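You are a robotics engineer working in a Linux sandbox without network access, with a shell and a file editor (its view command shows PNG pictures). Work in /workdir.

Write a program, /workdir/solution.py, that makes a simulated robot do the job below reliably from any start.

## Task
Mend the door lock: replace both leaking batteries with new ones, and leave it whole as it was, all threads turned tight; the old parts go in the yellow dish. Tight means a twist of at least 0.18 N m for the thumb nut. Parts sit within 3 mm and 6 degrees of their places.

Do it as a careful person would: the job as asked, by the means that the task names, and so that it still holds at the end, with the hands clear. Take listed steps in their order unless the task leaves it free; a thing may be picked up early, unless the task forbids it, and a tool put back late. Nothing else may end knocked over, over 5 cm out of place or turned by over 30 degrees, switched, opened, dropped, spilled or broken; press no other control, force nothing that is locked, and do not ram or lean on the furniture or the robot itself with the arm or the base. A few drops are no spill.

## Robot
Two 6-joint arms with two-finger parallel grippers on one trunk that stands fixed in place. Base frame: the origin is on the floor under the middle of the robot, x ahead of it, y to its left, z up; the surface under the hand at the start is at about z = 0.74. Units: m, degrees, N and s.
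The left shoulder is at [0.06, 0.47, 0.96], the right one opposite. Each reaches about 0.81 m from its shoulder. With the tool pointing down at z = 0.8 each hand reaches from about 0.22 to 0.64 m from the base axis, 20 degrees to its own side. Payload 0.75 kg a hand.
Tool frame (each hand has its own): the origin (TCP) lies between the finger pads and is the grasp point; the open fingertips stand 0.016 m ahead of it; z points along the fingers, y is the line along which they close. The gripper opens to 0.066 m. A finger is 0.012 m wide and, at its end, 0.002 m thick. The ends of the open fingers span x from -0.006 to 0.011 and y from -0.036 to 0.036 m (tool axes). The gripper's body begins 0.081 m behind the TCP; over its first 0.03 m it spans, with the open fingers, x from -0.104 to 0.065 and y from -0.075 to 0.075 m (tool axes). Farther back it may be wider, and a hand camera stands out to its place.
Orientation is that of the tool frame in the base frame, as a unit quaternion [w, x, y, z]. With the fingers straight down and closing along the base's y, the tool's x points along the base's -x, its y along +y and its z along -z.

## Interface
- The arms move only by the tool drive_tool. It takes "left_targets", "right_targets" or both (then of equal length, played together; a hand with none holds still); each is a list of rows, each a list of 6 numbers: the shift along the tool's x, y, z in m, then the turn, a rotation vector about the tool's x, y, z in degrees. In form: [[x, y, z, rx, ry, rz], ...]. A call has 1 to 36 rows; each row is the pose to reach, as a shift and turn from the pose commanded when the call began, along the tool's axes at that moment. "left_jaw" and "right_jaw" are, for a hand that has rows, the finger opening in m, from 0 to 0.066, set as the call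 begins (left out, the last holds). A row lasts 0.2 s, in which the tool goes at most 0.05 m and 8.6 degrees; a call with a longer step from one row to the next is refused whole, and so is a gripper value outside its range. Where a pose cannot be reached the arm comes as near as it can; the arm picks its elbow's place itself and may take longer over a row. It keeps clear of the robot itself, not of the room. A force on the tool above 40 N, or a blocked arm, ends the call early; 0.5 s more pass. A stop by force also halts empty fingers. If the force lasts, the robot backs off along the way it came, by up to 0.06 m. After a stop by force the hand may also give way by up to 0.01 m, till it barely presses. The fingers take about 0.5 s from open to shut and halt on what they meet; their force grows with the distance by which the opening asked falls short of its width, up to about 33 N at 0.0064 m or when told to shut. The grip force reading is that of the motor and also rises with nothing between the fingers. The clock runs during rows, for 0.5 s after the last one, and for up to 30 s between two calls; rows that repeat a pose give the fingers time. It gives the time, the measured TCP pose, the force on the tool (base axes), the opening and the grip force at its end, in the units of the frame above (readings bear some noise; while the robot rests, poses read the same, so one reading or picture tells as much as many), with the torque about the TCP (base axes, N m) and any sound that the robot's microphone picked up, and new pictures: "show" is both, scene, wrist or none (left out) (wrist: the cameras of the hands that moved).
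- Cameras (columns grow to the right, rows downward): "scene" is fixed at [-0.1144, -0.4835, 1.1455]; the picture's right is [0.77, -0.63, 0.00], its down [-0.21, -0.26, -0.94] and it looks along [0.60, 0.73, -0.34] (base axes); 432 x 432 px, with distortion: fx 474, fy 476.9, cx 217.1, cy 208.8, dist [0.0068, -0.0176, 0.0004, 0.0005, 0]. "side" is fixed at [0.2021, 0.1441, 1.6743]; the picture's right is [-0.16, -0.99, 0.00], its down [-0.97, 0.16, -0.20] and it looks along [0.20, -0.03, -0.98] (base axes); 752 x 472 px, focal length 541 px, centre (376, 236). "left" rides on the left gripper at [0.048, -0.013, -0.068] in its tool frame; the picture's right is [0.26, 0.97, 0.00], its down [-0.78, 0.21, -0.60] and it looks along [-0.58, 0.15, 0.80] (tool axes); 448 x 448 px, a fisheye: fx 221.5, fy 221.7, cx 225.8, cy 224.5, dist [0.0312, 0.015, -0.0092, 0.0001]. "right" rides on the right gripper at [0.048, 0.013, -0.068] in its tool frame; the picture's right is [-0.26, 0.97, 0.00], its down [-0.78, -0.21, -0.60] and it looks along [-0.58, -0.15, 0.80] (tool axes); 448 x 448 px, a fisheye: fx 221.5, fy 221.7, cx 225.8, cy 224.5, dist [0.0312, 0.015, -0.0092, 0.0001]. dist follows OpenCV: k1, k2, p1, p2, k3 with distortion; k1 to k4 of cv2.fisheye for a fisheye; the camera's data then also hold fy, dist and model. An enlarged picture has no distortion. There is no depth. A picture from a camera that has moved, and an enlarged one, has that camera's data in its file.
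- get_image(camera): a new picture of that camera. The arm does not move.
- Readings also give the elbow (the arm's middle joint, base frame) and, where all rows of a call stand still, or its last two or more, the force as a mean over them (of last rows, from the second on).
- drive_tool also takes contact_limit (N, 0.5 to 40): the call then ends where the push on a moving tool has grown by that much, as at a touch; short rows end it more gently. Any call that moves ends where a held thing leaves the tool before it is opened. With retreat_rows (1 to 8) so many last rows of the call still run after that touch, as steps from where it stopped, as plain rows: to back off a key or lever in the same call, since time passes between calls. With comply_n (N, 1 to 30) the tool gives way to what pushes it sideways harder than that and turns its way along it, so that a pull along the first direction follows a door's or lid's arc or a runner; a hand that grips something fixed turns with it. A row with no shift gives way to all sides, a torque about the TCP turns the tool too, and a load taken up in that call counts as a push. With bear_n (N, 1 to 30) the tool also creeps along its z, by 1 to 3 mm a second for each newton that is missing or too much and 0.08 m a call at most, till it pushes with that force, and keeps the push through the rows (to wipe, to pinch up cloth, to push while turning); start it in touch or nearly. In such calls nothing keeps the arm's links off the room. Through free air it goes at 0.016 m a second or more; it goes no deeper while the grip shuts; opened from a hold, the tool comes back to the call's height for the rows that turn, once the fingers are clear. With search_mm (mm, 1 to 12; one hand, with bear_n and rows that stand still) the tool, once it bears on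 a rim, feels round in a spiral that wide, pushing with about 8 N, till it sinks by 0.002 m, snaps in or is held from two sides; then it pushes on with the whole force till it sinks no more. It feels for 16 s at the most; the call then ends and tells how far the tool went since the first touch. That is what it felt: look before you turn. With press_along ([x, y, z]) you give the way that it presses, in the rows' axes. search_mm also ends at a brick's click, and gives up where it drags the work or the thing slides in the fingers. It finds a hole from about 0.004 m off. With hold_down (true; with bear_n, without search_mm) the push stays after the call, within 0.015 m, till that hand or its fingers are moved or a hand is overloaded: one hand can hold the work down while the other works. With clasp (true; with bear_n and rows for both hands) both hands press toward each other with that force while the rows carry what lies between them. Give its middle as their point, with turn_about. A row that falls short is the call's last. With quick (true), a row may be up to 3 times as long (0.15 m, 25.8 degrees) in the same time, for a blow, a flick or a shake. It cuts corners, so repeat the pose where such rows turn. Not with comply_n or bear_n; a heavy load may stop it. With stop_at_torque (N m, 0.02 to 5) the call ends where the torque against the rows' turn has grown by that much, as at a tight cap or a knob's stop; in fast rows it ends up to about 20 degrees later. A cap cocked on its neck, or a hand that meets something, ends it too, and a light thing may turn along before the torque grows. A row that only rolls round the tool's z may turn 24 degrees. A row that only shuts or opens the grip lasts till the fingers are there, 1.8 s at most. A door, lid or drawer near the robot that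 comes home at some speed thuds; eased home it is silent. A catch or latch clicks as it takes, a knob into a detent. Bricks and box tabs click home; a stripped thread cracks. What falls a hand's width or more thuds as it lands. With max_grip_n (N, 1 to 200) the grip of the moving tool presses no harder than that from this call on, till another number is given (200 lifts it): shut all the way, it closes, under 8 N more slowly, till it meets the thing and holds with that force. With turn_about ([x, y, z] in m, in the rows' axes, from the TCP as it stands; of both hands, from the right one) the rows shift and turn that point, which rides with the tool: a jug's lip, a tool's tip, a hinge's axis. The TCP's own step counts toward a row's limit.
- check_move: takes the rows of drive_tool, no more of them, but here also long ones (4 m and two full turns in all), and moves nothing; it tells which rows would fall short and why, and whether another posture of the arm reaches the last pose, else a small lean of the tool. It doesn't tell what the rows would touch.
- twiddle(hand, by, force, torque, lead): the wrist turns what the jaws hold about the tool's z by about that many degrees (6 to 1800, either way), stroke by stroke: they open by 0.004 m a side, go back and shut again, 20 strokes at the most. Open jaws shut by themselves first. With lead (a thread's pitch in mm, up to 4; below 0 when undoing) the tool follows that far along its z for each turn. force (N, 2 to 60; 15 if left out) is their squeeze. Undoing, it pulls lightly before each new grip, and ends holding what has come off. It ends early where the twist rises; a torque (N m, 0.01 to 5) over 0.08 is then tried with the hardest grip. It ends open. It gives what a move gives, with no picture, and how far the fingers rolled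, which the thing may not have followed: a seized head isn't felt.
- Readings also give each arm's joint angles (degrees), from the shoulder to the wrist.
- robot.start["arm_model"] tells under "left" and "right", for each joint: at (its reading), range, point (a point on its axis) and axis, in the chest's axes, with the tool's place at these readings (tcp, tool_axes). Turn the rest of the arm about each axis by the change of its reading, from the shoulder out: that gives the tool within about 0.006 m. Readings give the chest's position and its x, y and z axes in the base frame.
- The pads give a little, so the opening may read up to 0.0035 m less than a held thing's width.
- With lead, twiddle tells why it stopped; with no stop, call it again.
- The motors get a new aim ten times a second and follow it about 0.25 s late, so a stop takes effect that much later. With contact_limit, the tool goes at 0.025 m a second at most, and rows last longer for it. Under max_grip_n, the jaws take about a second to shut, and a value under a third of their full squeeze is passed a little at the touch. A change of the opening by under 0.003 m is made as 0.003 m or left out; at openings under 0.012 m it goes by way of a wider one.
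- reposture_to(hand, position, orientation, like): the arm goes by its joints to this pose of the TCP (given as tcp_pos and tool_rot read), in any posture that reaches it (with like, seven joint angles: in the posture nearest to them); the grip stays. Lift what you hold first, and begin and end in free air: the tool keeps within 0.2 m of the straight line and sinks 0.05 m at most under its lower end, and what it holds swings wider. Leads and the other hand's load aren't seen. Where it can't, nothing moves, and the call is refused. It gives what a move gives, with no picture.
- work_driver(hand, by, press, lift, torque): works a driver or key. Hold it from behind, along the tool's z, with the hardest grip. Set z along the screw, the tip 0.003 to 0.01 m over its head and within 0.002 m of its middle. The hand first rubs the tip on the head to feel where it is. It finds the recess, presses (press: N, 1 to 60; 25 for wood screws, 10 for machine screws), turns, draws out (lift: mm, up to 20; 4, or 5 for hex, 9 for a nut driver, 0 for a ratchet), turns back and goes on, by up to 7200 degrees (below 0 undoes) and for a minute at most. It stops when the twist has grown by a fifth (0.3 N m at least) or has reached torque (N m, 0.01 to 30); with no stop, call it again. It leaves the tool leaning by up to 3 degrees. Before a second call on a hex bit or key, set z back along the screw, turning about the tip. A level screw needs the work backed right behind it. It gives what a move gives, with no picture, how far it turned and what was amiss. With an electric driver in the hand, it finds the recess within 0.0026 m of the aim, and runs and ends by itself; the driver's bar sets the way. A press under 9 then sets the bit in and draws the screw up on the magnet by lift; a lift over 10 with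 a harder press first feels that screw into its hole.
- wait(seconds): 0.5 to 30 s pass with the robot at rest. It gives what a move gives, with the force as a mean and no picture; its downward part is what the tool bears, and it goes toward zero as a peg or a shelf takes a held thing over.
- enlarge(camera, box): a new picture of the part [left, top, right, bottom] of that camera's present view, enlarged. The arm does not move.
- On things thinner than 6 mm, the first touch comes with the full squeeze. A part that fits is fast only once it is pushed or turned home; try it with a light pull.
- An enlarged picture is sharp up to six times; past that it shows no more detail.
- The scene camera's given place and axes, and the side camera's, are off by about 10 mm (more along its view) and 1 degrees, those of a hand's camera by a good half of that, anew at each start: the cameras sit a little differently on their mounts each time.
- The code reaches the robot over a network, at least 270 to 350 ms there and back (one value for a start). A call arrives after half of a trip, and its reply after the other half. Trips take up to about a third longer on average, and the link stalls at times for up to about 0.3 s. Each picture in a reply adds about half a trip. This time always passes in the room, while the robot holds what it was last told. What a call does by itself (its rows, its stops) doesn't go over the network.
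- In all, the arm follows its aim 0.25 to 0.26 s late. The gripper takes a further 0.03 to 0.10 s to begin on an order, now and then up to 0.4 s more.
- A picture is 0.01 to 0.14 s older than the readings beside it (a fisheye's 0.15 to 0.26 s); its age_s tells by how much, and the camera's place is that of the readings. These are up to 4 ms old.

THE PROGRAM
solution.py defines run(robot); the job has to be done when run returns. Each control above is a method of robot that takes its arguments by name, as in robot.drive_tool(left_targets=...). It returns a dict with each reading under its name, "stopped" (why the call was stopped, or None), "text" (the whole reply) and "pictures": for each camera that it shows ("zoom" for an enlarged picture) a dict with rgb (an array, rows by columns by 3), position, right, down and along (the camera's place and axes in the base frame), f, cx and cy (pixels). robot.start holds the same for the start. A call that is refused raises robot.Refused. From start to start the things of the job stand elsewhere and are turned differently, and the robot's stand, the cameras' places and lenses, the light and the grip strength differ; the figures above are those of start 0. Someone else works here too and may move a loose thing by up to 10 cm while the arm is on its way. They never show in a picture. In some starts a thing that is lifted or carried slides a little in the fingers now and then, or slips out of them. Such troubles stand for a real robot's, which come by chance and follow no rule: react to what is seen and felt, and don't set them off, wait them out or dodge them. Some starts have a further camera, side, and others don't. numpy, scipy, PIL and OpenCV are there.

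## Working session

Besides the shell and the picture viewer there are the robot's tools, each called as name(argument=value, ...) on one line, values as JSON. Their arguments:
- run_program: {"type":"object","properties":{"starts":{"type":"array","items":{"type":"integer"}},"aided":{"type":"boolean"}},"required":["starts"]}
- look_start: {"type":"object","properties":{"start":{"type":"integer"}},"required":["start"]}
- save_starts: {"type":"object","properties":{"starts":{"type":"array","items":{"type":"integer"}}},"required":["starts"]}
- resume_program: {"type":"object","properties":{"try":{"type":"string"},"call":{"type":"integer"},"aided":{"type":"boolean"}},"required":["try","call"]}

Start 0 reads:
time_s: 0.0
left_tcp_pos: [0.4448, 0.2902, 1.013]
left_tool_rot: [-0.006, 0.001, 1.0, 0.003]
left_contact_force: [0.1, -0.5, 0.2]
left_moment: [-0.04, 0.02, -0.01]
left_gripper_width: 0.0661
left_grip_force: 0.0
left_joint angles: [25.1, 13.6, 0.0, 81.2, 0.0, 86.0, 25.0]
left_elbow: [0.176, 0.4151, 1.2379]
right_tcp_pos: [0.2793, -0.0779, 1.0744]
right_tool_rot: [-0.002, 0.0, 1.0, -0.006]
right_contact_force: [-0.7, 0.6, 0.4]
right_moment: [0.02, -0.03, 0.01]
right_gripper_width: 0.0661
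right_grip_force: 0.0
right_joint angles: [60.8, 19.5, 0.0, 60.7, -0.1, 100.5, 60.8]
right_elbow: [0.1359, -0.3341, 1.2231]
chest position: [0.0001, 0.0001, 0.96]
chest axes: [[1.0, -0.0002, 0.0], [0.0002, 1.0, 0.0], [0.0, 0.0, 1.0]]
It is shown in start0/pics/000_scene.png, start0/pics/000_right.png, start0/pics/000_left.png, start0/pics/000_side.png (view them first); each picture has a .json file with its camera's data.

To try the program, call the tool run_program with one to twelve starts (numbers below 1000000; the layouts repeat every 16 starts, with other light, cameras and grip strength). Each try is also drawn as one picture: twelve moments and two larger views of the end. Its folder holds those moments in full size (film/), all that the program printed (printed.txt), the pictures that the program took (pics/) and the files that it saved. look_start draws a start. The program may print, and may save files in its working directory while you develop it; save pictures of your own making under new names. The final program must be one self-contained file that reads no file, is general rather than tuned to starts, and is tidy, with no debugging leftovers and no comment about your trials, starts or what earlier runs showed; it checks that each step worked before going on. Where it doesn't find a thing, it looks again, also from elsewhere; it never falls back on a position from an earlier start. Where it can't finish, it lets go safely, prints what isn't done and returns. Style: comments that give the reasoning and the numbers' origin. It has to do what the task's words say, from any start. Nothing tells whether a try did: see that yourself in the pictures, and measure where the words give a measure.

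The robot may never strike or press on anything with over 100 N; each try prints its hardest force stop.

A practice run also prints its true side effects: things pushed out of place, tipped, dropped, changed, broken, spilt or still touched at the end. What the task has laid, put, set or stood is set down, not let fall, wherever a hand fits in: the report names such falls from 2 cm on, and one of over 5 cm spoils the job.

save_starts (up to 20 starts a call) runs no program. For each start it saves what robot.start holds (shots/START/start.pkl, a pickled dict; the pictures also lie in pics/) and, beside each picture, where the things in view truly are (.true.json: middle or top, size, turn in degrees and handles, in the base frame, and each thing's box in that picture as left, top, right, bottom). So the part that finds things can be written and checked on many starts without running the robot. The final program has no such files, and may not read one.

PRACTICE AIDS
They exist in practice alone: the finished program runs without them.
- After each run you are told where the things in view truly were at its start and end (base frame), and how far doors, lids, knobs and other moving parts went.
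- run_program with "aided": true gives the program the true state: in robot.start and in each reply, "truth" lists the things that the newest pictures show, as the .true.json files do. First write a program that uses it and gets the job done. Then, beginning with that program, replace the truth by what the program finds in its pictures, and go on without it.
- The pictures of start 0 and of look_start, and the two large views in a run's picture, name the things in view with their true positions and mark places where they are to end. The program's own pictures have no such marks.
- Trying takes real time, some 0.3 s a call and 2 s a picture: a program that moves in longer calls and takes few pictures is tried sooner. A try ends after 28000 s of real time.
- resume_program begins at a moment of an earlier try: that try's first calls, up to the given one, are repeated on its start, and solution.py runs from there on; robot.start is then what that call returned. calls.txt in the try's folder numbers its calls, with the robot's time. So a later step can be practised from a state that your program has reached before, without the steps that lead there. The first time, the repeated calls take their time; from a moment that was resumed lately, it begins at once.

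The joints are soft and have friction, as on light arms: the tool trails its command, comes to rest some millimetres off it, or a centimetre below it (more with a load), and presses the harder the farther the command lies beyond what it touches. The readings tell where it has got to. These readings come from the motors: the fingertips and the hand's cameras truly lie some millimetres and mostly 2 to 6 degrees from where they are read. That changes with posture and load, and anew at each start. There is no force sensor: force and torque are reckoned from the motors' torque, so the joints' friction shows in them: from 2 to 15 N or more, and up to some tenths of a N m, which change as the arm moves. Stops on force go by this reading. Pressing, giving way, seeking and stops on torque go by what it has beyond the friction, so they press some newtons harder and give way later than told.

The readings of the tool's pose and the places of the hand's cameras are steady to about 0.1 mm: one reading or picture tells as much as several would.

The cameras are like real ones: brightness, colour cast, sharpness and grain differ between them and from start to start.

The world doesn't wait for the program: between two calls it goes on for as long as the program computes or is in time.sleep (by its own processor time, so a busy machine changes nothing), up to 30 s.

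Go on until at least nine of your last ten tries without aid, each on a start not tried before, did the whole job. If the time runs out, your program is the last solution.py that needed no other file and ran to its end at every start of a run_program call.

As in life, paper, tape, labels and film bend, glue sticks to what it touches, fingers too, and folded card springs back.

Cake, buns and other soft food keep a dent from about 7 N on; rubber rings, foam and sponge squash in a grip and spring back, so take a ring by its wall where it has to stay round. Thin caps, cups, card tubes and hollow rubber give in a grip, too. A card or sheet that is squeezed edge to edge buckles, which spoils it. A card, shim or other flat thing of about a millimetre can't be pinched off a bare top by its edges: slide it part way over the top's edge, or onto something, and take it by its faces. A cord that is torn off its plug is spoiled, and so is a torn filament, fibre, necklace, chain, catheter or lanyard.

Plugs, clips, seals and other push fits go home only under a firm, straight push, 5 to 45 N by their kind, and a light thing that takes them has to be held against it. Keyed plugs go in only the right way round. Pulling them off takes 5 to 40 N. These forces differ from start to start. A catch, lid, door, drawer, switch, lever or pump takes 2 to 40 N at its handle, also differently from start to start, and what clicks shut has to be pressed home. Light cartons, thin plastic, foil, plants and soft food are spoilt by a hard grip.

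```bash
cd /workdir; ls -laR . | head -50; cat start0/pics/*.json; nproc; free -g; python3 -c "import cv2, scipy, numpy; print(cv2.__version__, scipy.__version__, numpy.__version__)"
```

```text
.:
total 16
drwxr-xr-x  4 agent agent 4096 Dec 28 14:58 .
drwxr-xr-x 22 root  root  4096 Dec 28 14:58 ..
drwxr-xr-x  2 agent agent 4096 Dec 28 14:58 pics
drwxr-xr-x  3 agent agent 4096 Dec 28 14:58 start0

./pics:
total 8
drwxr-xr-x 2 agent agent 4096 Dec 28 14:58 .
drwxr-xr-x 4 agent agent 4096 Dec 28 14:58 ..

./start0:
total 12
drwxr-xr-x 3 agent agent 4096 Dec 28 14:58 .
drwxr-xr-x 4 agent agent 4096 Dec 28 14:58 ..
drwxr-xr-x 2 agent agent 4096 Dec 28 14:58 pics

./start0/pics:
total 1352
drwxr-xr-x 2 agent agent   4096 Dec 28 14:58 .
drwxr-xr-x 3 agent agent   4096 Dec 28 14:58 ..
-rw-r--r-- 1 agent agent    268 Jan  1  1970 000_left.json
-rw-r--r-- 1 agent agent 232364 Jan  1  1970 000_left.png
-rw-r--r-- 1 agent agent    276 Jan  1  1970 000_right.json
-rw-r--r-- 1 agent agent 324014 Jan  1  1970 000_right.png
-rw-r--r-- 1 agent agent    278 Jan  1  1970 000_scene.json
-rw-r--r-- 1 agent agent 305499 Jan  1  1970 000_scene.png
-rw-r--r-- 1 agent agent    199 Jan  1  1970 000_side.json
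-rw-r--r-- 1 agent agent 487918 Jan  1  1970 000_side.png
{"position": [0.3976, 0.2763, 1.0816], "right": [-0.2537, 0.9672, 0.0095], "down": [0.783, 0.1996, 0.5891], "along": [0.568, 0.157, -0.808], "f": 221.5, "cx": 225.8, "cy": 224.5, "fy": 221.7, "dist": [0.0312, 0.015, -0.0092, 0.0001], "model": "fisheye", "age_s": 0.23}{"position": [0.2325, -0.0642, 1.1423], "right": [0.2567, 0.9664, -0.0116], "down": [0.7779, -0.1995, 0.5959], "along": [0.5736, -0.1621, -0.8029], "f": 221.5, "cx": 225.8, "cy": 224.5, "fy": 221.7, "dist": [0.0312, 0.015, -0.0092, 0.0001], "model": "fisheye", "age_s": 0.237}{"position": [-0.1144, -0.4835, 1.1455], "right": [0.7741, -0.6331, 0.0], "down": [-0.2148, -0.2626, -0.9407], "along": [0.5955, 0.7282, -0.3393], "f": 474.0, "cx": 217.1, "cy": 208.8, "fy": 476.9, "dist": [0.0068, -0.0176, 0.0004, 0.0005, 0], "model": "radial", "age_s": 0.098}{"position": [0.2021, 0.1441, 1.6743], "right": [-0.1586, -0.9873, 0.0], "down": [-0.9672, 0.1554, -0.2011], "along": [0.1986, -0.0319, -0.9796], "f": 541.1, "cx": 376.0, "cy": 236.0, "age_s": 0.091}2
               total        used        free      shared  buff/cache   available
Mem:               3           0           3           0           0           3
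Swap:              0           0           0
4.12.0 1.16.1 2.3.5
```

View /workdir/start0/pics/000_scene.png

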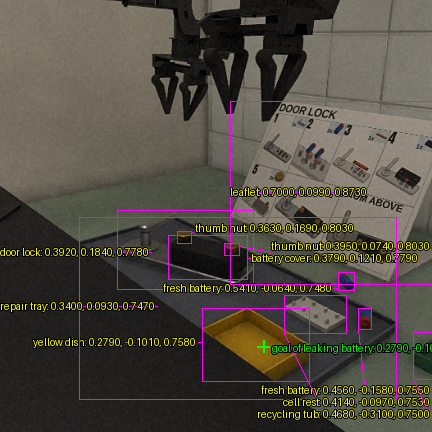

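View /workdir/start0/pics/000_right.png

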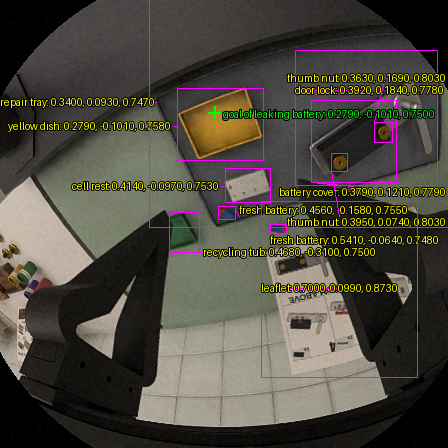

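View /workdir/start0/pics/000_left.png

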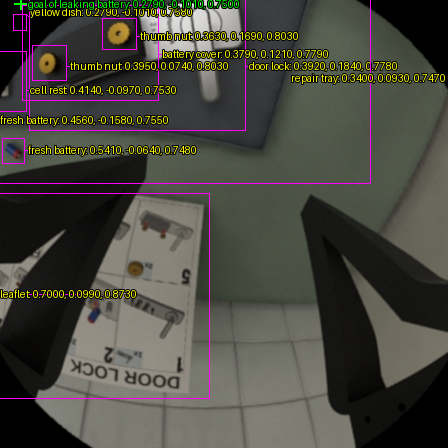

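View /workdir/start0/pics/000_side.png

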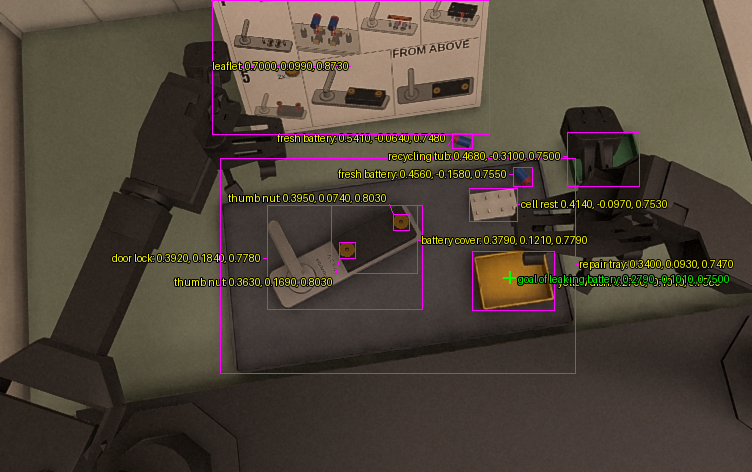

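save_starts(starts=[0,1,2,3,4,5,6,7,8,9,10,11,12,13,14,15])

```text
shots/0: start.pkl, pics/000_scene.true.json, pics/000_right.true.json, pics/000_left.true.json, pics/000_side.true.json
shots/1: start.pkl, pics/000_scene.true.json, pics/000_right.true.json, pics/000_left.true.json, pics/000_side.true.json
shots/2: start.pkl, pics/000_scene.true.json, pics/000_right.true.json, pics/000_left.true.json, pics/000_side.true.json
shots/3: start.pkl, pics/000_scene.true.json, pics/000_right.true.json, pics/000_left.true.json, pics/000_side.true.json
shots/4: start.pkl, pics/000_scene.true.json, pics/000_right.true.json, pics/000_left.true.json, pics/000_side.true.json
shots/5: start.pkl, pics/000_scene.true.json, pics/000_right.true.json, pics/000_left.true.json, pics/000_side.true.json
shots/6: start.pkl, pics/000_scene.true.json, pics/000_right.true.json, pics/000_left.true.json, pics/000_side.true.json
shots/7: start.pkl, pics/000_scene.true.json, pics/000_right.true.json, pics/000_left.true.json, pics/000_side.true.json
shots/8: start.pkl, pics/000_scene.true.json, pics/000_right.true.json, pics/000_left.true.json, pics/000_side.true.json
shots/9: start.pkl, pics/000_scene.true.json, pics/000_right.true.json, pics/000_left.true.json, pics/000_side.true.json
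shots/10: start.pkl, pics/000_scene.true.json, pics/000_right.true.json, pics/000_left.true.json, pics/000_side.true.json
shots/11: start.pkl, pics/000_scene.true.json, pics/000_right.true.json, pics/000_left.true.json, pics/000_side.true.json
shots/12: start.pkl, pics/000_scene.true.json, pics/000_right.true.json, pics/000_left.true.json, pics/000_side.true.json
shots/13: start.pkl, pics/000_scene.true.json, pics/000_right.true.json, pics/000_left.true.json, pics/000_side.true.json
shots/14: start.pkl, pics/000_scene.true.json, pics/000_right.true.json, pics/000_left.true.json, pics/000_side.true.json
shots/15: start.pkl, pics/000_scene.true.json, pics/000_right.true.json, pics/000_left.true.json, pics/000_side.true.json
```

```bash
cd /workdir; ls -R shots/0; cat shots/0/pics/000_side.true.json; echo; python3 -c "
import pickle
d=pickle.load(open('shots/0/start.pkl','rb'))
for k,v in d.items():
    if k=='pictures':
        for c,p in v.items():
            print(c,{a:(b.shape if a=='rgb' else b) for a,b in p.items()})
    else: print(k,repr(v))
"
```

```text
shots/0:
pics
start.pkl

shots/0/pics:
000_left.json
000_left.png
000_left.true.json
000_right.json
000_right.png
000_right.true.json
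000_scene.json
000_scene.png
000_scene.true.json
000_side.json
000_side.png
000_side.true.json
{"time_s": 0.0, "things": [{"name": "door lock", "centre": [0.392, 0.184, 0.778], "size": [0.27, 0.138, 0.064], "yaw": -71.0, "tilt": 0, "foot_top_z": [0.746, 0.81], "box": [267, 205, 422, 309]}, {"name": "battery cover", "centre": [0.379, 0.121, 0.779], "size": [0.132, 0.058, 0.034], "yaw": -71.0, "tilt": 0, "foot_top_z": [0.762, 0.796], "box": [331, 205, 417, 273]}, {"name": "fresh battery", "centre": [0.541, -0.064, 0.748], "size": [0.017, 0.034, 0.017], "yaw": -31.0, "tilt": 0, "foot_top_z": [0.74, 0.757], "box": [452, 133, 472, 148]}, {"name": "fresh battery", "centre": [0.456, -0.158, 0.755], "size": [0.017, 0.034, 0.017], "yaw": 121.0, "tilt": 7, "foot_top_z": [0.745, 0.764], "box": [513, 167, 532, 186]}, {"name": "thumb nut", "centre": [0.363, 0.169, 0.803], "size": [0.026, 0.026, 0.014], "yaw": -71.0, "tilt": 0, "foot_top_z": [0.796, 0.81], "box": [339, 242, 355, 258]}, {"name": "thumb nut", "centre": [0.395, 0.074, 0.803], "size": [0.026, 0.026, 0.014], "yaw": -71.0, "tilt": 0, "foot_top_z": [0.796, 0.81], "box": [393, 214, 409, 230]}, {"name": "yellow dish", "top": [0.279, -0.101, 0.75], "size": [0.108, 0.078], "yaw": -90.0}, {"name": "yellow dish", "centre": [0.279, -0.101, 0.758], "size": [0.12, 0.09, 0.025], "yaw": -90.0, "tilt": 0, "foot_top_z": [0.746, 0.771], "box": [472, 251, 554, 310]}, {"name": "repair tray", "centre": [0.34, 0.093, 0.747], "size": [0.58, 0.3, 0.014], "yaw": -90.0, "tilt": 0, "foot_top_z": [0.74, 0.754], "box": [220, 158, 575, 373]}, {"name": "cell rest", "centre": [0.414, -0.097, 0.753], "size": [0.08, 0.048, 0.015], "yaw": -90.0, "tilt": 0, "foot_top_z": [0.746, 0.761], "box": [469, 188, 517, 221]}, {"name": "leaflet", "centre": [0.7, 0.099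, 0.873], "size": [0.42, 0.193, 0.265], "yaw": -90.0, "tilt": 0, "foot_top_z": [0.74, 1.005], "box": [212, 0, 489, 134]}, {"name": "recycling tub", "centre": [0.468, -0.31, 0.75], "size": [0.12, 0.08, 0.02], "yaw": -90.0, "tilt": 0, "foot_top_z": [0.74, 0.76], "box": [567, 132, 639, 186]}]}
stopped None
text 'time_s: 0.0\nleft_tcp_pos: [0.4448, 0.2902, 1.013]\nleft_tool_rot: [-0.006, 0.001, 1.0, 0.003]\nleft_contact_force: [0.1, -0.5, 0.2]\nleft_moment: [-0.04, 0.02, -0.01]\nleft_gripper_width: 0.0661\nleft_grip_force: 0.0\nleft_joint angles: [25.1, 13.6, 0.0, 81.2, 0.0, 86.0, 25.0]\nleft_elbow: [0.176, 0.4151, 1.2379]\nright_tcp_pos: [0.2793, -0.0779, 1.0744]\nright_tool_rot: [-0.002, 0.0, 1.0, -0.006]\nright_contact_force: [-0.7, 0.6, 0.4]\nright_moment: [0.02, -0.03, 0.01]\nright_gripper_width: 0.0661\nright_grip_force: 0.0\nright_joint angles: [60.8, 19.5, 0.0, 60.7, -0.1, 100.5, 60.8]\nright_elbow: [0.1359, -0.3341, 1.2231]\nchest position: [0.0001, 0.0001, 0.96]\nchest axes: [[1.0, -0.0002, 0.0], [0.0002, 1.0, 0.0], [0.0, 0.0, 1.0]]'
time_s 0.0
left_tcp_pos [0.4448, 0.2902, 1.013]
left_tool_rot [-0.006, 0.001, 1.0, 0.003]
left_contact_force [0.1, -0.5, 0.2]
left_moment [-0.04, 0.02, -0.01]
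left_gripper_width 0.0661
left_grip_force 0.0
left_joint angles [25.1, 13.6, 0.0, 81.2, 0.0, 86.0, 25.0]
left_elbow [0.176, 0.4151, 1.2379]
right_tcp_pos [0.2793, -0.0779, 1.0744]
right_tool_rot [-0.002, 0.0, 1.0, -0.006]
right_contact_force [-0.7, 0.6, 0.4]
right_moment [0.02, -0.03, 0.01]
right_gripper_width 0.0661
right_grip_force 0.0
right_joint angles [60.8, 19.5, 0.0, 60.7, -0.1, 100.5, 60.8]
right_elbow [0.1359, -0.3341, 1.2231]
chest position [0.0001, 0.0001, 0.96]
chest axes [[1.0, -0.0002, 0.0], [0.0002, 1.0, 0.0], [0.0, 0.0, 1.0]]
scene {'position': array([-0.1144, -0.4835,  1.1455]), 'right': array([ 0.7741, -0.6331,  0.    ]), 'down': array([-0.2148, -0.2626, -0.9407]), 'along': array([ 0.5955,  0.7282, -0.3393]), 'f': 474.0, 'cx': 217.1, 'cy': 208.8, 'fy': 476.9, 'dist': array([ 0.0068, -0.0176,  0.0004,  0.0005,  0.    ]), 'model': 'radial', 'age_s': 0.098, 'rgb': (432, 432, 3)}
right {'position': array([ 0.2325, -0.0642,  1.1423]), 'right': array([ 0.2567,  0.9664, -0.0116]), 'down': array([ 0.7779, -0.1995,  0.5959]), 'along': array([ 0.5736, -0.1621, -0.8029]), 'f': 221.5, 'cx': 225.8, 'cy': 224.5, 'fy': 221.7, 'dist': array([ 0.0312,  0.015 , -0.0092,  0.0001]), 'model': 'fisheye', 'age_s': 0.237, 'rgb': (448, 448, 3)}
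left {'position': array([0.3976, 0.2763, 1.0816]), 'right': array([-0.2537,  0.9672,  0.0095]), 'down': array([0.783 , 0.1996, 0.5891]), 'along': array([ 0.568,  0.157, -0.808]), 'f': 221.5, 'cx': 225.8, 'cy': 224.5, 'fy': 221.7, 'dist': array([ 0.0312,  0.015 , -0.0092,  0.0001]), 'model': 'fisheye', 'age_s': 0.23, 'rgb': (448, 448, 3)}
side {'position': array([0.2021, 0.1441, 1.6743]), 'right': array([-0.1586, -0.9873,  0.    ]), 'down': array([-0.9672,  0.1554, -0.2011]), 'along': array([ 0.1986, -0.0319, -0.9796]), 'f': 541.1, 'cx': 376.0, 'cy': 236.0, 'age_s': 0.091, 'rgb': (472, 752, 3)}
arm_model {'left': {'at': [25.09, 13.61, 0.01, 81.17, -0.04, 86.02, 24.96], 'range': [[-175.0, 175.0], [-104.0, 70.0], [0.0, 0.0], [2.0, 178.0], [-175.0, 175.0], [-105.0, 126.0], [-175.0, 175.0]], 'point': [[0.06, 0.47, -0.048], [0.06, 0.47, 0.0], [0.06, 0.47, 0.0], [0.1763, 0.4155, 0.2776], [0.3568, 0.331, 0.2609], [0.4471, 0.2888, 0.2526], [0.4458, 0.2894, 0.1478]], 'axis': [[0.0, 0.0, -1.0], [0.4241, 0.9056, 0.0], [0.0, 0.0, 0.0], [0.4241, 0.9056, 0.0], [-0.9025, 0.4226, 0.0833], [0.4241, 0.9056, 0.0007], [0.0123, -0.0066, 0.9999]], 'slides': [False, False, False, False, False, False, False], 'tcp': [0.4447, 0.2901, 0.0529], 'tool_axes': [[-0.9999, 0.0014, 0.0115], [0.0015, 1.0, 0.0065], [-0.0115, 0.0066, -0.9999]]}, 'right': {'at': [60.84, 19.47, 0.01, 60.72, -0.07, 100.54, 60.77], 'range': [[-175.0, 175.0], [-104.0, 70.0], [0.0, 0.0], [2.0, 178.0], [-175.0, 175.0], [-105.0, 126.0], [-175.0, 175.0]], 'point': [[0.06, -0.47, -0.0481], [0.06, -0.47, 0.0], [0.06, -0.47, 0.0], [0.1361, -0.3337, 0.263], [0.2321, -0.1616, 0.2971], [0.2801, -0.0755, 0.3141], [0.2796, -0.0767, 0.2094]], 'axis': [[0.0, 0.0, 1.0], [-0.8733, 0.4872, 0.0], [0.0, 0.0, 0.0], [-0.8733, 0.4872, 0.0], [0.4801,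 0.8605, 0.1704], [-0.8732, 0.4874, -0.0013], [-0.0051, -0.0116, -0.9999]], 'slides': [False, False, False, False, False, False, False], 'tcp': [0.2792, -0.0778, 0.1144], 'tool_axes': [[-1.0, -0.0002, 0.0043], [-0.0003, 0.9999, -0.0116], [-0.0043, -0.0116, -0.9999]]}}
```

```bash
cd /workdir; cat > tools.py <<'E'
import pickle, json, glob, numpy as np, cv2
def load(s): return pickle.load(open(f'/workdir/shots/{s}/start.pkl','rb'))
def truth(s):
    out=[]
    for f in sorted(glob.glob(f'/workdir/shots/{s}/pics/*.true.json')):
        for t in json.load(open(f))['things']:
            t=dict(t); t.pop('box',None)
            if t not in out: out.append(t)
    return out
def montage(ims, cols, path, size=None):
    h=max(i.shape[0] for i in ims); w=max(i.shape[1] for i in ims)
    rows=(len(ims)+cols-1)//cols
    M=np.zeros((rows*h,cols*w,3),np.uint8)
    for k,i in enumerate(ims):
        if i.ndim==2: i=np.dstack([i]*3)
        M[(k//cols)*h:(k//cols)*h+i.shape[0],(k%cols)*w:(k%cols)*w+i.shape[1]]=i
    if size: M=cv2.resize(M,None,fx=size,fy=size,interpolation=cv2.INTER_AREA)
    cv2.imwrite(path,M[...,::-1])
E
python3 -c "
from tools import *
for s in range(16):
    d=load(s)
    print('---',s,list(d['pictures']), d['left_tcp_pos'], d['right_tcp_pos'], d['chest position'], d['pictures']['scene']['position'])
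    for t in truth(s):
        if 'centre' in t: print('   ',t['name'],t['centre'],t['size'],t['yaw'],t['tilt'],t['foot_top_z'])
montage([load(s)['pictures']['scene']['rgb'] for s in range(16)],4,'m_scene.png')
"
```

```text
--- 0 ['scene', 'right', 'left', 'side'] [0.4448, 0.2902, 1.013] [0.2793, -0.0779, 1.0744] [0.0001, 0.0001, 0.96] [-0.1144 -0.4835  1.1455]
    door lock [0.392, 0.184, 0.778] [0.27, 0.138, 0.064] -71.0 0 [0.746, 0.81]
    battery cover [0.379, 0.121, 0.779] [0.132, 0.058, 0.034] -71.0 0 [0.762, 0.796]
    fresh battery [0.541, -0.064, 0.748] [0.017, 0.034, 0.017] -31.0 0 [0.74, 0.757]
    fresh battery [0.456, -0.158, 0.755] [0.017, 0.034, 0.017] 121.0 7 [0.745, 0.764]
    thumb nut [0.363, 0.169, 0.803] [0.026, 0.026, 0.014] -71.0 0 [0.796, 0.81]
    thumb nut [0.395, 0.074, 0.803] [0.026, 0.026, 0.014] -71.0 0 [0.796, 0.81]
    yellow dish [0.279, -0.101, 0.758] [0.12, 0.09, 0.025] -90.0 0 [0.746, 0.771]
    repair tray [0.34, 0.093, 0.747] [0.58, 0.3, 0.014] -90.0 0 [0.74, 0.754]
    cell rest [0.414, -0.097, 0.753] [0.08, 0.048, 0.015] -90.0 0 [0.746, 0.761]
    leaflet [0.7, 0.099, 0.873] [0.42, 0.193, 0.265] -90.0 0 [0.74, 1.005]
    recycling tub [0.468, -0.31, 0.75] [0.12, 0.08, 0.02] -90.0 0 [0.74, 0.76]
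--- 1 ['scene', 'right', 'left', 'side'] [0.4103, 0.2662, 1.0163] [0.2735, -0.0979, 1.0559] [-0.0, 0.0002, 0.96] [ 0.1826 -0.6599  1.1146]
    door lock [0.41, 0.141, 0.778] [0.27, 0.138, 0.064] -73.0 0 [0.746, 0.81]
    battery cover [0.394, 0.079, 0.779] [0.132, 0.058, 0.034] -73.0 0 [0.762, 0.796]
    fresh battery [0.363, -0.037, 0.755] [0.017, 0.034, 0.017] 86.0 7 [0.745, 0.764]
    fresh battery [0.505, -0.063, 0.755] [0.017, 0.034, 0.017] -178.0 7 [0.745, 0.764]
    thumb nut [0.38, 0.126, 0.803] [0.026, 0.026, 0.014] -73.0 0 [0.796, 0.81]
    thumb nut [0.408, 0.031, 0.803] [0.026, 0.026, 0.014] -73.0 0 [0.796, 0.81]
    yellow dish [0.315, -0.116, 0.758] [0.12, 0.09, 0.025] -97.0 0 [0.746, 0.771]
    repair tray [0.397, 0.07, 0.747] [0.58, 0.3, 0.014] -97.0 0 [0.74, 0.754]
    cell rest [0.45, -0.127, 0.753] [0.08, 0.048, 0.015] -97.0 0 [0.746, 0.761]
    leaflet [0.698, 0.082, 0.873] [0.42, 0.193, 0.265] -91.0 0 [0.74, 1.005]
    recycling tub [0.468, -0.31, 0.75] [0.12, 0.08, 0.02] -90.0 0 [0.74, 0.76]
--- 2 ['scene', 'right', 'left', 'side'] [0.3194, 0.154, 1.0284] [0.331, -0.1261, 1.0139] [0.0001, 0.0002, 0.9598] [-0.1663  0.5012  1.2396]
    door lock [0.405, 0.137, 0.778] [0.27, 0.138, 0.064] -92.0 0 [0.746, 0.81]
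    battery cover [0.37, 0.084, 0.779] [0.132, 0.058, 0.034] -92.0 0 [0.762, 0.796]
    fresh battery [0.588, -0.191, 0.748] [0.017, 0.034, 0.017] 178.0 56 [0.737, 0.76]
    fresh battery [0.411, -0.082, 0.754] [0.017, 0.034, 0.017] 97.0 3 [0.745, 0.763]
    thumb nut [0.372, 0.134, 0.803] [0.026, 0.026, 0.014] -92.0 0 [0.796, 0.81]
    thumb nut [0.368, 0.034, 0.803] [0.026, 0.026, 0.014] -92.0 0 [0.796, 0.81]
    yellow dish [0.36, -0.188, 0.758] [0.12, 0.09, 0.025] -88.0 0 [0.746, 0.771]
    repair tray [0.415, 0.008, 0.747] [0.58, 0.3, 0.014] -88.0 0 [0.74, 0.754]
    cell rest [0.495, -0.18, 0.753] [0.08, 0.048, 0.015] -88.0 0 [0.746, 0.761]
    recycling tub [0.468, -0.41, 0.75] [0.12, 0.08, 0.02] -90.0 0 [0.74, 0.76]
--- 3 ['scene', 'right', 'left', 'side'] [0.3133, 0.1655, 1.0628] [0.2728, -0.0983, 1.067] [0.0, -0.0001, 0.96] [ 0.2796 -0.7177  1.1177]
    door lock [0.387, 0.139, 0.778] [0.27, 0.138, 0.064] -110.0 0 [0.746, 0.81]
    battery cover [0.338, 0.099, 0.779] [0.132, 0.058, 0.034] -110.0 0 [0.762, 0.796]
    fresh battery [0.322, -0.162, 0.754] [0.017, 0.034, 0.017] 148.0 11 [0.744, 0.764]
    fresh battery [0.431, -0.221, 0.758] [0.017, 0.034, 0.017] -171.0 47 [0.742, 0.774]
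    thumb nut [0.355, 0.146, 0.803] [0.026, 0.026, 0.014] -110.0 0 [0.796, 0.81]
    thumb nut [0.321, 0.052, 0.803] [0.026, 0.026, 0.014] -110.0 0 [0.796, 0.81]
    yellow dish [0.25, -0.123, 0.758] [0.12, 0.09, 0.025] -97.0 0 [0.746, 0.771]
    repair tray [0.333, 0.064, 0.747] [0.58, 0.3, 0.014] -97.0 0 [0.74, 0.754]
    cell rest [0.385, -0.134, 0.753] [0.08, 0.048, 0.015] -97.0 0 [0.746, 0.761]
    recycling tub [0.418, -0.36, 0.75] [0.12, 0.08, 0.02] -90.0 0 [0.74, 0.76]
    leaflet [0.688, 0.091, 0.873] [0.42, 0.193, 0.265] -81.0 0 [0.74, 1.005]
--- 4 ['scene', 'right', 'left', 'side'] [0.3426, 0.3756, 1.0357] [0.3535, -0.0119, 0.9642] [-0.0, -0.0, 0.9599] [ 0.1783 -0.5511  1.1782]
    door lock [0.413, 0.28, 0.778] [0.27, 0.138, 0.064] -114.0 0 [0.746, 0.81]
    battery cover [0.36, 0.243, 0.779] [0.132, 0.058, 0.034] -114.0 0 [0.762, 0.796]
    fresh battery [0.519, 0.022, 0.758] [0.017, 0.034, 0.017] 100.0 16 [0.745, 0.771]
    fresh battery [0.528, -0.041, 0.754] [0.017, 0.034, 0.017] -179.0 146 [0.743, 0.766]
    thumb nut [0.381, 0.289, 0.803] [0.026, 0.026, 0.014] -114.0 0 [0.796, 0.81]
    thumb nut [0.34, 0.197, 0.803] [0.026, 0.026, 0.014] -114.0 0 [0.796, 0.81]
    yellow dish [0.358, 0.041, 0.758] [0.12, 0.09, 0.025] -89.0 0 [0.746, 0.771]
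    cell rest [0.467, -0.025, 0.753] [0.08, 0.048, 0.015] -89.0 0 [0.746, 0.761]
    repair tray [0.387, 0.163, 0.747] [0.58, 0.3, 0.014] -89.0 0 [0.74, 0.754]
    recycling tub [0.418, -0.21, 0.75] [0.12, 0.08, 0.02] -90.0 0 [0.74, 0.76]
    leaflet [0.677, 0.122, 0.873] [0.42, 0.193, 0.265] -87.0 0 [0.74, 1.005]
--- 5 ['scene', 'right', 'left', 'side'] [0.3344, 0.2513, 1.0613] [0.3521, -0.0309, 0.9643] [-0.0001, -0.0, 0.9601] [ 0.2046 -0.6811  1.2544]
    door lock [0.334, 0.186, 0.778] [0.27, 0.138, 0.064] -85.0 0 [0.746, 0.81]
    battery cover [0.306, 0.129, 0.779] [0.132, 0.058, 0.034] -85.0 0 [0.762, 0.796]
    fresh battery [0.308, -0.013, 0.755] [0.017, 0.034, 0.017] 129.0 7 [0.745, 0.764]
    fresh battery [0.42, -0.093, 0.754] [0.017, 0.034, 0.017] -177.0 7 [0.745, 0.764]
    thumb nut [0.302, 0.179, 0.803] [0.026, 0.026, 0.014] -85.0 0 [0.796, 0.81]
    thumb nut [0.31, 0.079, 0.803] [0.026, 0.026, 0.014] -85.0 0 [0.796, 0.81]
    yellow dish [0.32, -0.128, 0.758] [0.12, 0.09, 0.025] -85.0 0 [0.746, 0.771]
    repair tray [0.364, 0.071, 0.747] [0.58, 0.3, 0.014] -85.0 0 [0.74, 0.754]
    cell rest [0.454, -0.112, 0.753] [0.08, 0.048, 0.015] -85.0 0 [0.746, 0.761]
    recycling tub [0.468, -0.31, 0.75] [0.12, 0.08, 0.02] -90.0 0 [0.74, 0.76]
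    leaflet [0.742, 0.131, 0.873] [0.42, 0.193, 0.265] -95.0 0 [0.74, 1.005]
--- 6 ['scene', 'right', 'left', 'side'] [0.2459, 0.3743, 1.0986] [0.2861, 0.0454, 0.964] [0.0001, 0.0001, 0.9599] [-0.2155 -0.4026  1.1875]
    door lock [0.324, 0.269, 0.778] [0.27, 0.138, 0.064] -84.0 0 [0.746, 0.81]
    battery cover [0.298, 0.211, 0.779] [0.132, 0.058, 0.034] -84.0 0 [0.762, 0.796]
    fresh battery [0.492, 0.065, 0.748] [0.017, 0.034, 0.017] -107.0 0 [0.74, 0.757]
    fresh battery [0.407, 0.207, 0.755] [0.017, 0.034, 0.017] 13.0 114 [0.743, 0.766]
    thumb nut [0.292, 0.261, 0.803] [0.026, 0.026, 0.014] -84.0 0 [0.796, 0.81]
    thumb nut [0.303, 0.161, 0.803] [0.026, 0.026, 0.014] -84.0 0 [0.796, 0.81]
    yellow dish [0.25, -0.024, 0.758] [0.12, 0.09, 0.025] -89.0 0 [0.746, 0.771]
    cell rest [0.385, -0.017, 0.753] [0.08, 0.048, 0.015] -89.0 0 [0.746, 0.761]
    repair tray [0.307, 0.172, 0.747] [0.58, 0.3, 0.014] -89.0 0 [0.74, 0.754]
    recycling tub [0.418, -0.21, 0.75] [0.12, 0.08, 0.02] -90.0 0 [0.74, 0.76]
    leaflet [0.659, 0.243, 0.873] [0.42, 0.193, 0.265] -96.0 0 [0.74, 1.005]
--- 7 ['scene', 'right', 'left', 'side'] [0.3172, 0.1577, 1.056] [0.3448, -0.0794, 0.9656] [0.0, -0.0002, 0.9599] [ 0.1891 -0.7028  1.0784]
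    door lock [0.388, 0.123, 0.778] [0.27, 0.138, 0.064] -97.0 0 [0.746, 0.81]
    battery cover [0.349, 0.073, 0.779] [0.132, 0.058, 0.034] -97.0 0 [0.762, 0.796]
    fresh battery [0.539, 0.024, 0.748] [0.017, 0.034, 0.017] -144.0 124 [0.737, 0.76]
    fresh battery [0.543, -0.104, 0.748] [0.017, 0.034, 0.017] -73.0 0 [0.74, 0.757]
    thumb nut [0.355, 0.122, 0.803] [0.026, 0.026, 0.014] -97.0 0 [0.796, 0.81]
    thumb nut [0.343, 0.023, 0.803] [0.026, 0.026, 0.014] -97.0 0 [0.796, 0.81]
    yellow dish [0.308, -0.12, 0.758] [0.12, 0.09, 0.025] -90.0 0 [0.746, 0.771]
    cell rest [0.443, -0.115, 0.753] [0.08, 0.048, 0.015] -90.0 0 [0.746, 0.761]
    repair tray [0.368, 0.075, 0.747] [0.58, 0.3, 0.014] -90.0 0 [0.74, 0.754]
    recycling tub [0.468, -0.31, 0.75] [0.12, 0.08, 0.02] -90.0 0 [0.74, 0.76]
    leaflet [0.727, -0.011, 0.873] [0.42, 0.193, 0.265] -95.0 0 [0.74, 1.005]
--- 8 ['scene', 'right', 'left', 'side'] [0.3379, 0.2467, 1.0219] [0.2818, -0.0653, 1.0552] [-0.0, 0.0001, 0.9599] [-0.1335 -1.3018  1.375 ]
    door lock [0.405, 0.203, 0.778] [0.27, 0.138, 0.064] -80.0 0 [0.746, 0.81]
    battery cover [0.383, 0.143, 0.779] [0.132, 0.058, 0.034] -80.0 0 [0.762, 0.796]
    fresh battery [0.549, -0.048, 0.759] [0.017, 0.034, 0.017] 79.0 21 [0.745, 0.773]
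    fresh battery [0.426, -0.164, 0.755] [0.017, 0.034, 0.017] 61.0 7 [0.745, 0.764]
    thumb nut [0.374, 0.192, 0.803] [0.026, 0.026, 0.014] -80.0 0 [0.796, 0.81]
    thumb nut [0.392, 0.094, 0.803] [0.026, 0.026, 0.014] -80.0 0 [0.796, 0.81]
    yellow dish [0.386, -0.03, 0.758] [0.12, 0.09, 0.025] -4.0 0 [0.746, 0.771]
    repair tray [0.423, 0.085, 0.747] [0.58, 0.3, 0.014] -94.0 0 [0.74, 0.754]
    cell rest [0.485, -0.11, 0.753] [0.08, 0.048, 0.015] -94.0 0 [0.746, 0.761]
    recycling tub [0.468, -0.31, 0.75] [0.12, 0.08, 0.02] -90.0 0 [0.74, 0.76]
--- 9 ['scene', 'right', 'left', 'side'] [0.3937, 0.4209, 1.0874] [0.3535, 0.0138, 0.9642] [-0.0002, -0.0001, 0.9602] [-0.1847 -0.3427  1.1115]
    door lock [0.408, 0.348, 0.778] [0.27, 0.138, 0.064] -92.0 0 [0.746, 0.81]
    battery cover [0.374, 0.294, 0.779] [0.132, 0.058, 0.034] -92.0 0 [0.762, 0.796]
    fresh battery [0.394, 0.162, 0.754] [0.017, 0.034, 0.017] 86.0 0 [0.746, 0.763]
    fresh battery [0.502, 0.049, 0.761] [0.017, 0.034, 0.017] 178.0 43 [0.749, 0.774]
    thumb nut [0.375, 0.344, 0.803] [0.026, 0.026, 0.014] -92.0 0 [0.796, 0.81]
    thumb nut [0.372, 0.244, 0.803] [0.026, 0.026, 0.014] -92.0 0 [0.796, 0.81]
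    yellow dish [0.284, 0.029, 0.758] [0.12, 0.09, 0.025] -96.0 0 [0.746, 0.771]
    cell rest [0.419, 0.02, 0.753] [0.08, 0.048, 0.015] -96.0 0 [0.746, 0.761]
    repair tray [0.364, 0.217, 0.747] [0.58, 0.3, 0.014] -96.0 0 [0.74, 0.754]
    recycling tub [0.468, -0.26, 0.75] [0.12, 0.08, 0.02] -90.0 0 [0.74, 0.76]
    leaflet [0.725, 0.056, 0.873] [0.42, 0.193, 0.265] -100.0 0 [0.74, 1.005]
--- 10 ['scene', 'right', 'left', 'side'] [0.4719, 0.3641, 1.0009] [0.3531, -0.0222, 0.9649] [0.0002, 0.0, 0.96] [ 0.1019 -0.6151  1.1206]
    door lock [0.413, 0.183, 0.778] [0.27, 0.138, 0.064] -126.0 0 [0.746, 0.81]
    battery cover [0.354, 0.158, 0.779] [0.132, 0.058, 0.034] -126.0 0 [0.762, 0.796]
    fresh battery [0.535, -0.005, 0.754] [0.017, 0.034, 0.017] -156.0 169 [0.744, 0.764]
    fresh battery [0.589, -0.073, 0.748] [0.017, 0.034, 0.017] 175.0 0 [0.74, 0.757]
    thumb nut [0.383, 0.198, 0.803] [0.026, 0.026, 0.014] -126.0 0 [0.796, 0.81]
    thumb nut [0.324, 0.118, 0.803] [0.026, 0.026, 0.014] -126.0 0 [0.796, 0.81]
    yellow dish [0.346, -0.075, 0.758] [0.12, 0.09, 0.025] -87.0 0 [0.746, 0.771]
    cell rest [0.481, -0.064, 0.753] [0.08, 0.048, 0.015] -87.0 0 [0.746, 0.761]
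    repair tray [0.398, 0.122, 0.747] [0.58, 0.3, 0.014] -87.0 0 [0.74, 0.754]
    recycling tub [0.518, -0.26, 0.75] [0.12, 0.08, 0.02] -90.0 0 [0.74, 0.76]
    leaflet [0.738, 0.1, 0.873] [0.42, 0.193, 0.265] -85.0 0 [0.74, 1.005]
--- 11 ['scene', 'right', 'left', 'side'] [0.3915, 0.3846, 1.0095] [0.2882, -0.0337, 1.047] [-0.0, 0.0001, 0.9601] [ 0.2384 -0.64    1.1348]
    door lock [0.379, 0.202, 0.778] [0.27, 0.138, 0.064] -73.0 0 [0.746, 0.81]
    battery cover [0.364, 0.139, 0.779] [0.132, 0.058, 0.034] -73.0 0 [0.762, 0.796]
    fresh battery [0.46, -0.171, 0.748] [0.017, 0.034, 0.017] 86.0 0 [0.74, 0.757]
    fresh battery [0.537, 0.02, 0.748] [0.017, 0.034, 0.017] -17.0 0 [0.74, 0.757]
    thumb nut [0.349, 0.187, 0.803] [0.026, 0.026, 0.014] -73.0 0 [0.796, 0.81]
    thumb nut [0.379, 0.092, 0.803] [0.026, 0.026, 0.014] -73.0 0 [0.796, 0.81]
    yellow dish [0.289, -0.061, 0.758] [0.12, 0.09, 0.025] -91.0 0 [0.746, 0.771]
    cell rest [0.424, -0.058, 0.753] [0.08, 0.048, 0.015] -91.0 0 [0.746, 0.761]
    repair tray [0.353, 0.133, 0.747] [0.58, 0.3, 0.014] -91.0 0 [0.74, 0.754]
    recycling tub [0.468, -0.26, 0.75] [0.12, 0.08, 0.02] -90.0 0 [0.74, 0.76]
--- 12 ['scene', 'right', 'left', 'side'] [0.3311, 0.4726, 1.0029] [0.2877, 0.0314, 0.9637] [-0.0001, 0.0001, 0.9602] [-0.0865 -0.4304  1.1495]
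    door lock [0.361, 0.298, 0.778] [0.27, 0.138, 0.064] -77.0 0 [0.746, 0.81]
    battery cover [0.341, 0.237, 0.779] [0.132, 0.058, 0.034] -77.0 0 [0.762, 0.796]
    fresh battery [0.58, 0.031, 0.749] [0.017, 0.034, 0.017] 144.0 158 [0.737, 0.76]
    fresh battery [0.433, 0.084, 0.76] [0.017, 0.034, 0.017] -155.0 20 [0.746, 0.773]
    thumb nut [0.33, 0.286, 0.803] [0.026, 0.026, 0.014] -77.0 0 [0.796, 0.81]
    thumb nut [0.353, 0.188, 0.803] [0.026, 0.026, 0.014] -77.0 0 [0.796, 0.81]
    yellow dish [0.3, 0.032, 0.758] [0.12, 0.09, 0.025] -91.0 0 [0.746, 0.771]
    cell rest [0.435, 0.035, 0.753] [0.08, 0.048, 0.015] -91.0 0 [0.746, 0.761]
    repair tray [0.362, 0.226, 0.747] [0.58, 0.3, 0.014] -91.0 0 [0.74, 0.754]
    recycling tub [0.468, -0.21, 0.75] [0.12, 0.08, 0.02] -90.0 0 [0.74, 0.76]
--- 13 ['scene', 'right', 'left', 'side'] [0.4187, 0.3574, 1.0177] [0.3502, -0.0494, 0.9925] [-0.0, -0.0002, 0.9599] [-0.152  -0.4602  1.1652]
    door lock [0.357, 0.203, 0.778] [0.27, 0.138, 0.064] -96.0 0 [0.746, 0.81]
    battery cover [0.319, 0.151, 0.779] [0.132, 0.058, 0.034] -96.0 0 [0.762, 0.796]
    fresh battery [0.484, 0.163, 0.762] [0.017, 0.034, 0.017] -58.0 11 [0.752, 0.772]
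    fresh battery [0.473, 0.038, 0.759] [0.017, 0.034, 0.017] -91.0 16 [0.746, 0.771]
    thumb nut [0.324, 0.201, 0.803] [0.026, 0.026, 0.014] -96.0 0 [0.796, 0.81]
    thumb nut [0.313, 0.102, 0.803] [0.026, 0.026, 0.014] -96.0 0 [0.796, 0.81]
    yellow dish [0.29, -0.063, 0.758] [0.12, 0.09, 0.025] -86.0 0 [0.746, 0.771]
    cell rest [0.425, -0.049, 0.753] [0.08, 0.048, 0.015] -86.0 0 [0.746, 0.761]
    repair tray [0.337, 0.135, 0.747] [0.58, 0.3, 0.014] -86.0 0 [0.74, 0.754]
    recycling tub [0.418, -0.26, 0.75] [0.12, 0.08, 0.02] -90.0 0 [0.74, 0.76]
    leaflet [0.636, 0.08, 0.873] [0.42, 0.193, 0.265] -88.0 0 [0.74, 1.005]
--- 14 ['scene', 'right', 'left', 'side'] [0.4155, 0.2648, 1.028] [0.2801, -0.0769, 1.0668] [0.0001, -0.0, 0.9601] [ 0.159  -0.6427  1.2216]
    door lock [0.365, 0.155, 0.778] [0.27, 0.138, 0.064] -97.0 0 [0.746, 0.81]
    battery cover [0.326, 0.104, 0.779] [0.132, 0.058, 0.034] -97.0 0 [0.762, 0.796]
    fresh battery [0.487, 0.102, 0.755] [0.017, 0.034, 0.017] 55.0 7 [0.745, 0.764]
    fresh battery [0.567, 0.013, 0.749] [0.017, 0.034, 0.017] -179.0 130 [0.737, 0.761]
    thumb nut [0.332, 0.154, 0.803] [0.026, 0.026, 0.014] -97.0 0 [0.796, 0.81]
    thumb nut [0.32, 0.054, 0.803] [0.026, 0.026, 0.014] -97.0 0 [0.796, 0.81]
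    yellow dish [0.306, -0.154, 0.758] [0.12, 0.09, 0.025] -94.0 0 [0.746, 0.771]
    repair tray [0.38, 0.036, 0.747] [0.58, 0.3, 0.014] -94.0 0 [0.74, 0.754]
    cell rest [0.441, -0.158, 0.753] [0.08, 0.048, 0.015] -94.0 0 [0.746, 0.761]
    leaflet [0.689, 0.072, 0.873] [0.42, 0.193, 0.265] -86.0 0 [0.74, 1.005]
--- 15 ['scene', 'right', 'left', 'side'] [0.347, 0.4679, 0.9963] [0.2886, 0.0207, 0.9642] [0.0001, 0.0001, 0.9601] [ 0.1519 -0.501   1.0787]
    door lock [0.395, 0.249, 0.778] [0.27, 0.138, 0.064] -81.0 0 [0.746, 0.81]
    battery cover [0.37, 0.19, 0.779] [0.132, 0.058, 0.034] -81.0 0 [0.762, 0.796]
    fresh battery [0.284, 0.224, 0.755] [0.017, 0.034, 0.017] 0.0 8 [0.745, 0.764]
    fresh battery [0.514, 0.172, 0.748] [0.017, 0.034, 0.017] 144.0 1 [0.74, 0.757]
    thumb nut [0.363, 0.24, 0.803] [0.026, 0.026, 0.014] -81.0 0 [0.796, 0.81]
    thumb nut [0.378, 0.141, 0.803] [0.026, 0.026, 0.014] -81.0 0 [0.796, 0.81]
    yellow dish [0.304, 0.026, 0.758] [0.12, 0.09, 0.025] -83.0 0 [0.746, 0.771]
    cell rest [0.437, 0.047, 0.753] [0.08, 0.048, 0.015] -83.0 0 [0.746, 0.761]
    repair tray [0.34, 0.226, 0.747] [0.58, 0.3, 0.014] -83.0 0 [0.74, 0.754]
    recycling tub [0.418, -0.21, 0.75] [0.12, 0.08, 0.02] -90.0 0 [0.74, 0.76]
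    leaflet [0.663, 0.192, 0.873] [0.42, 0.193, 0.265] -88.0 0 [0.74, 1.005]
```

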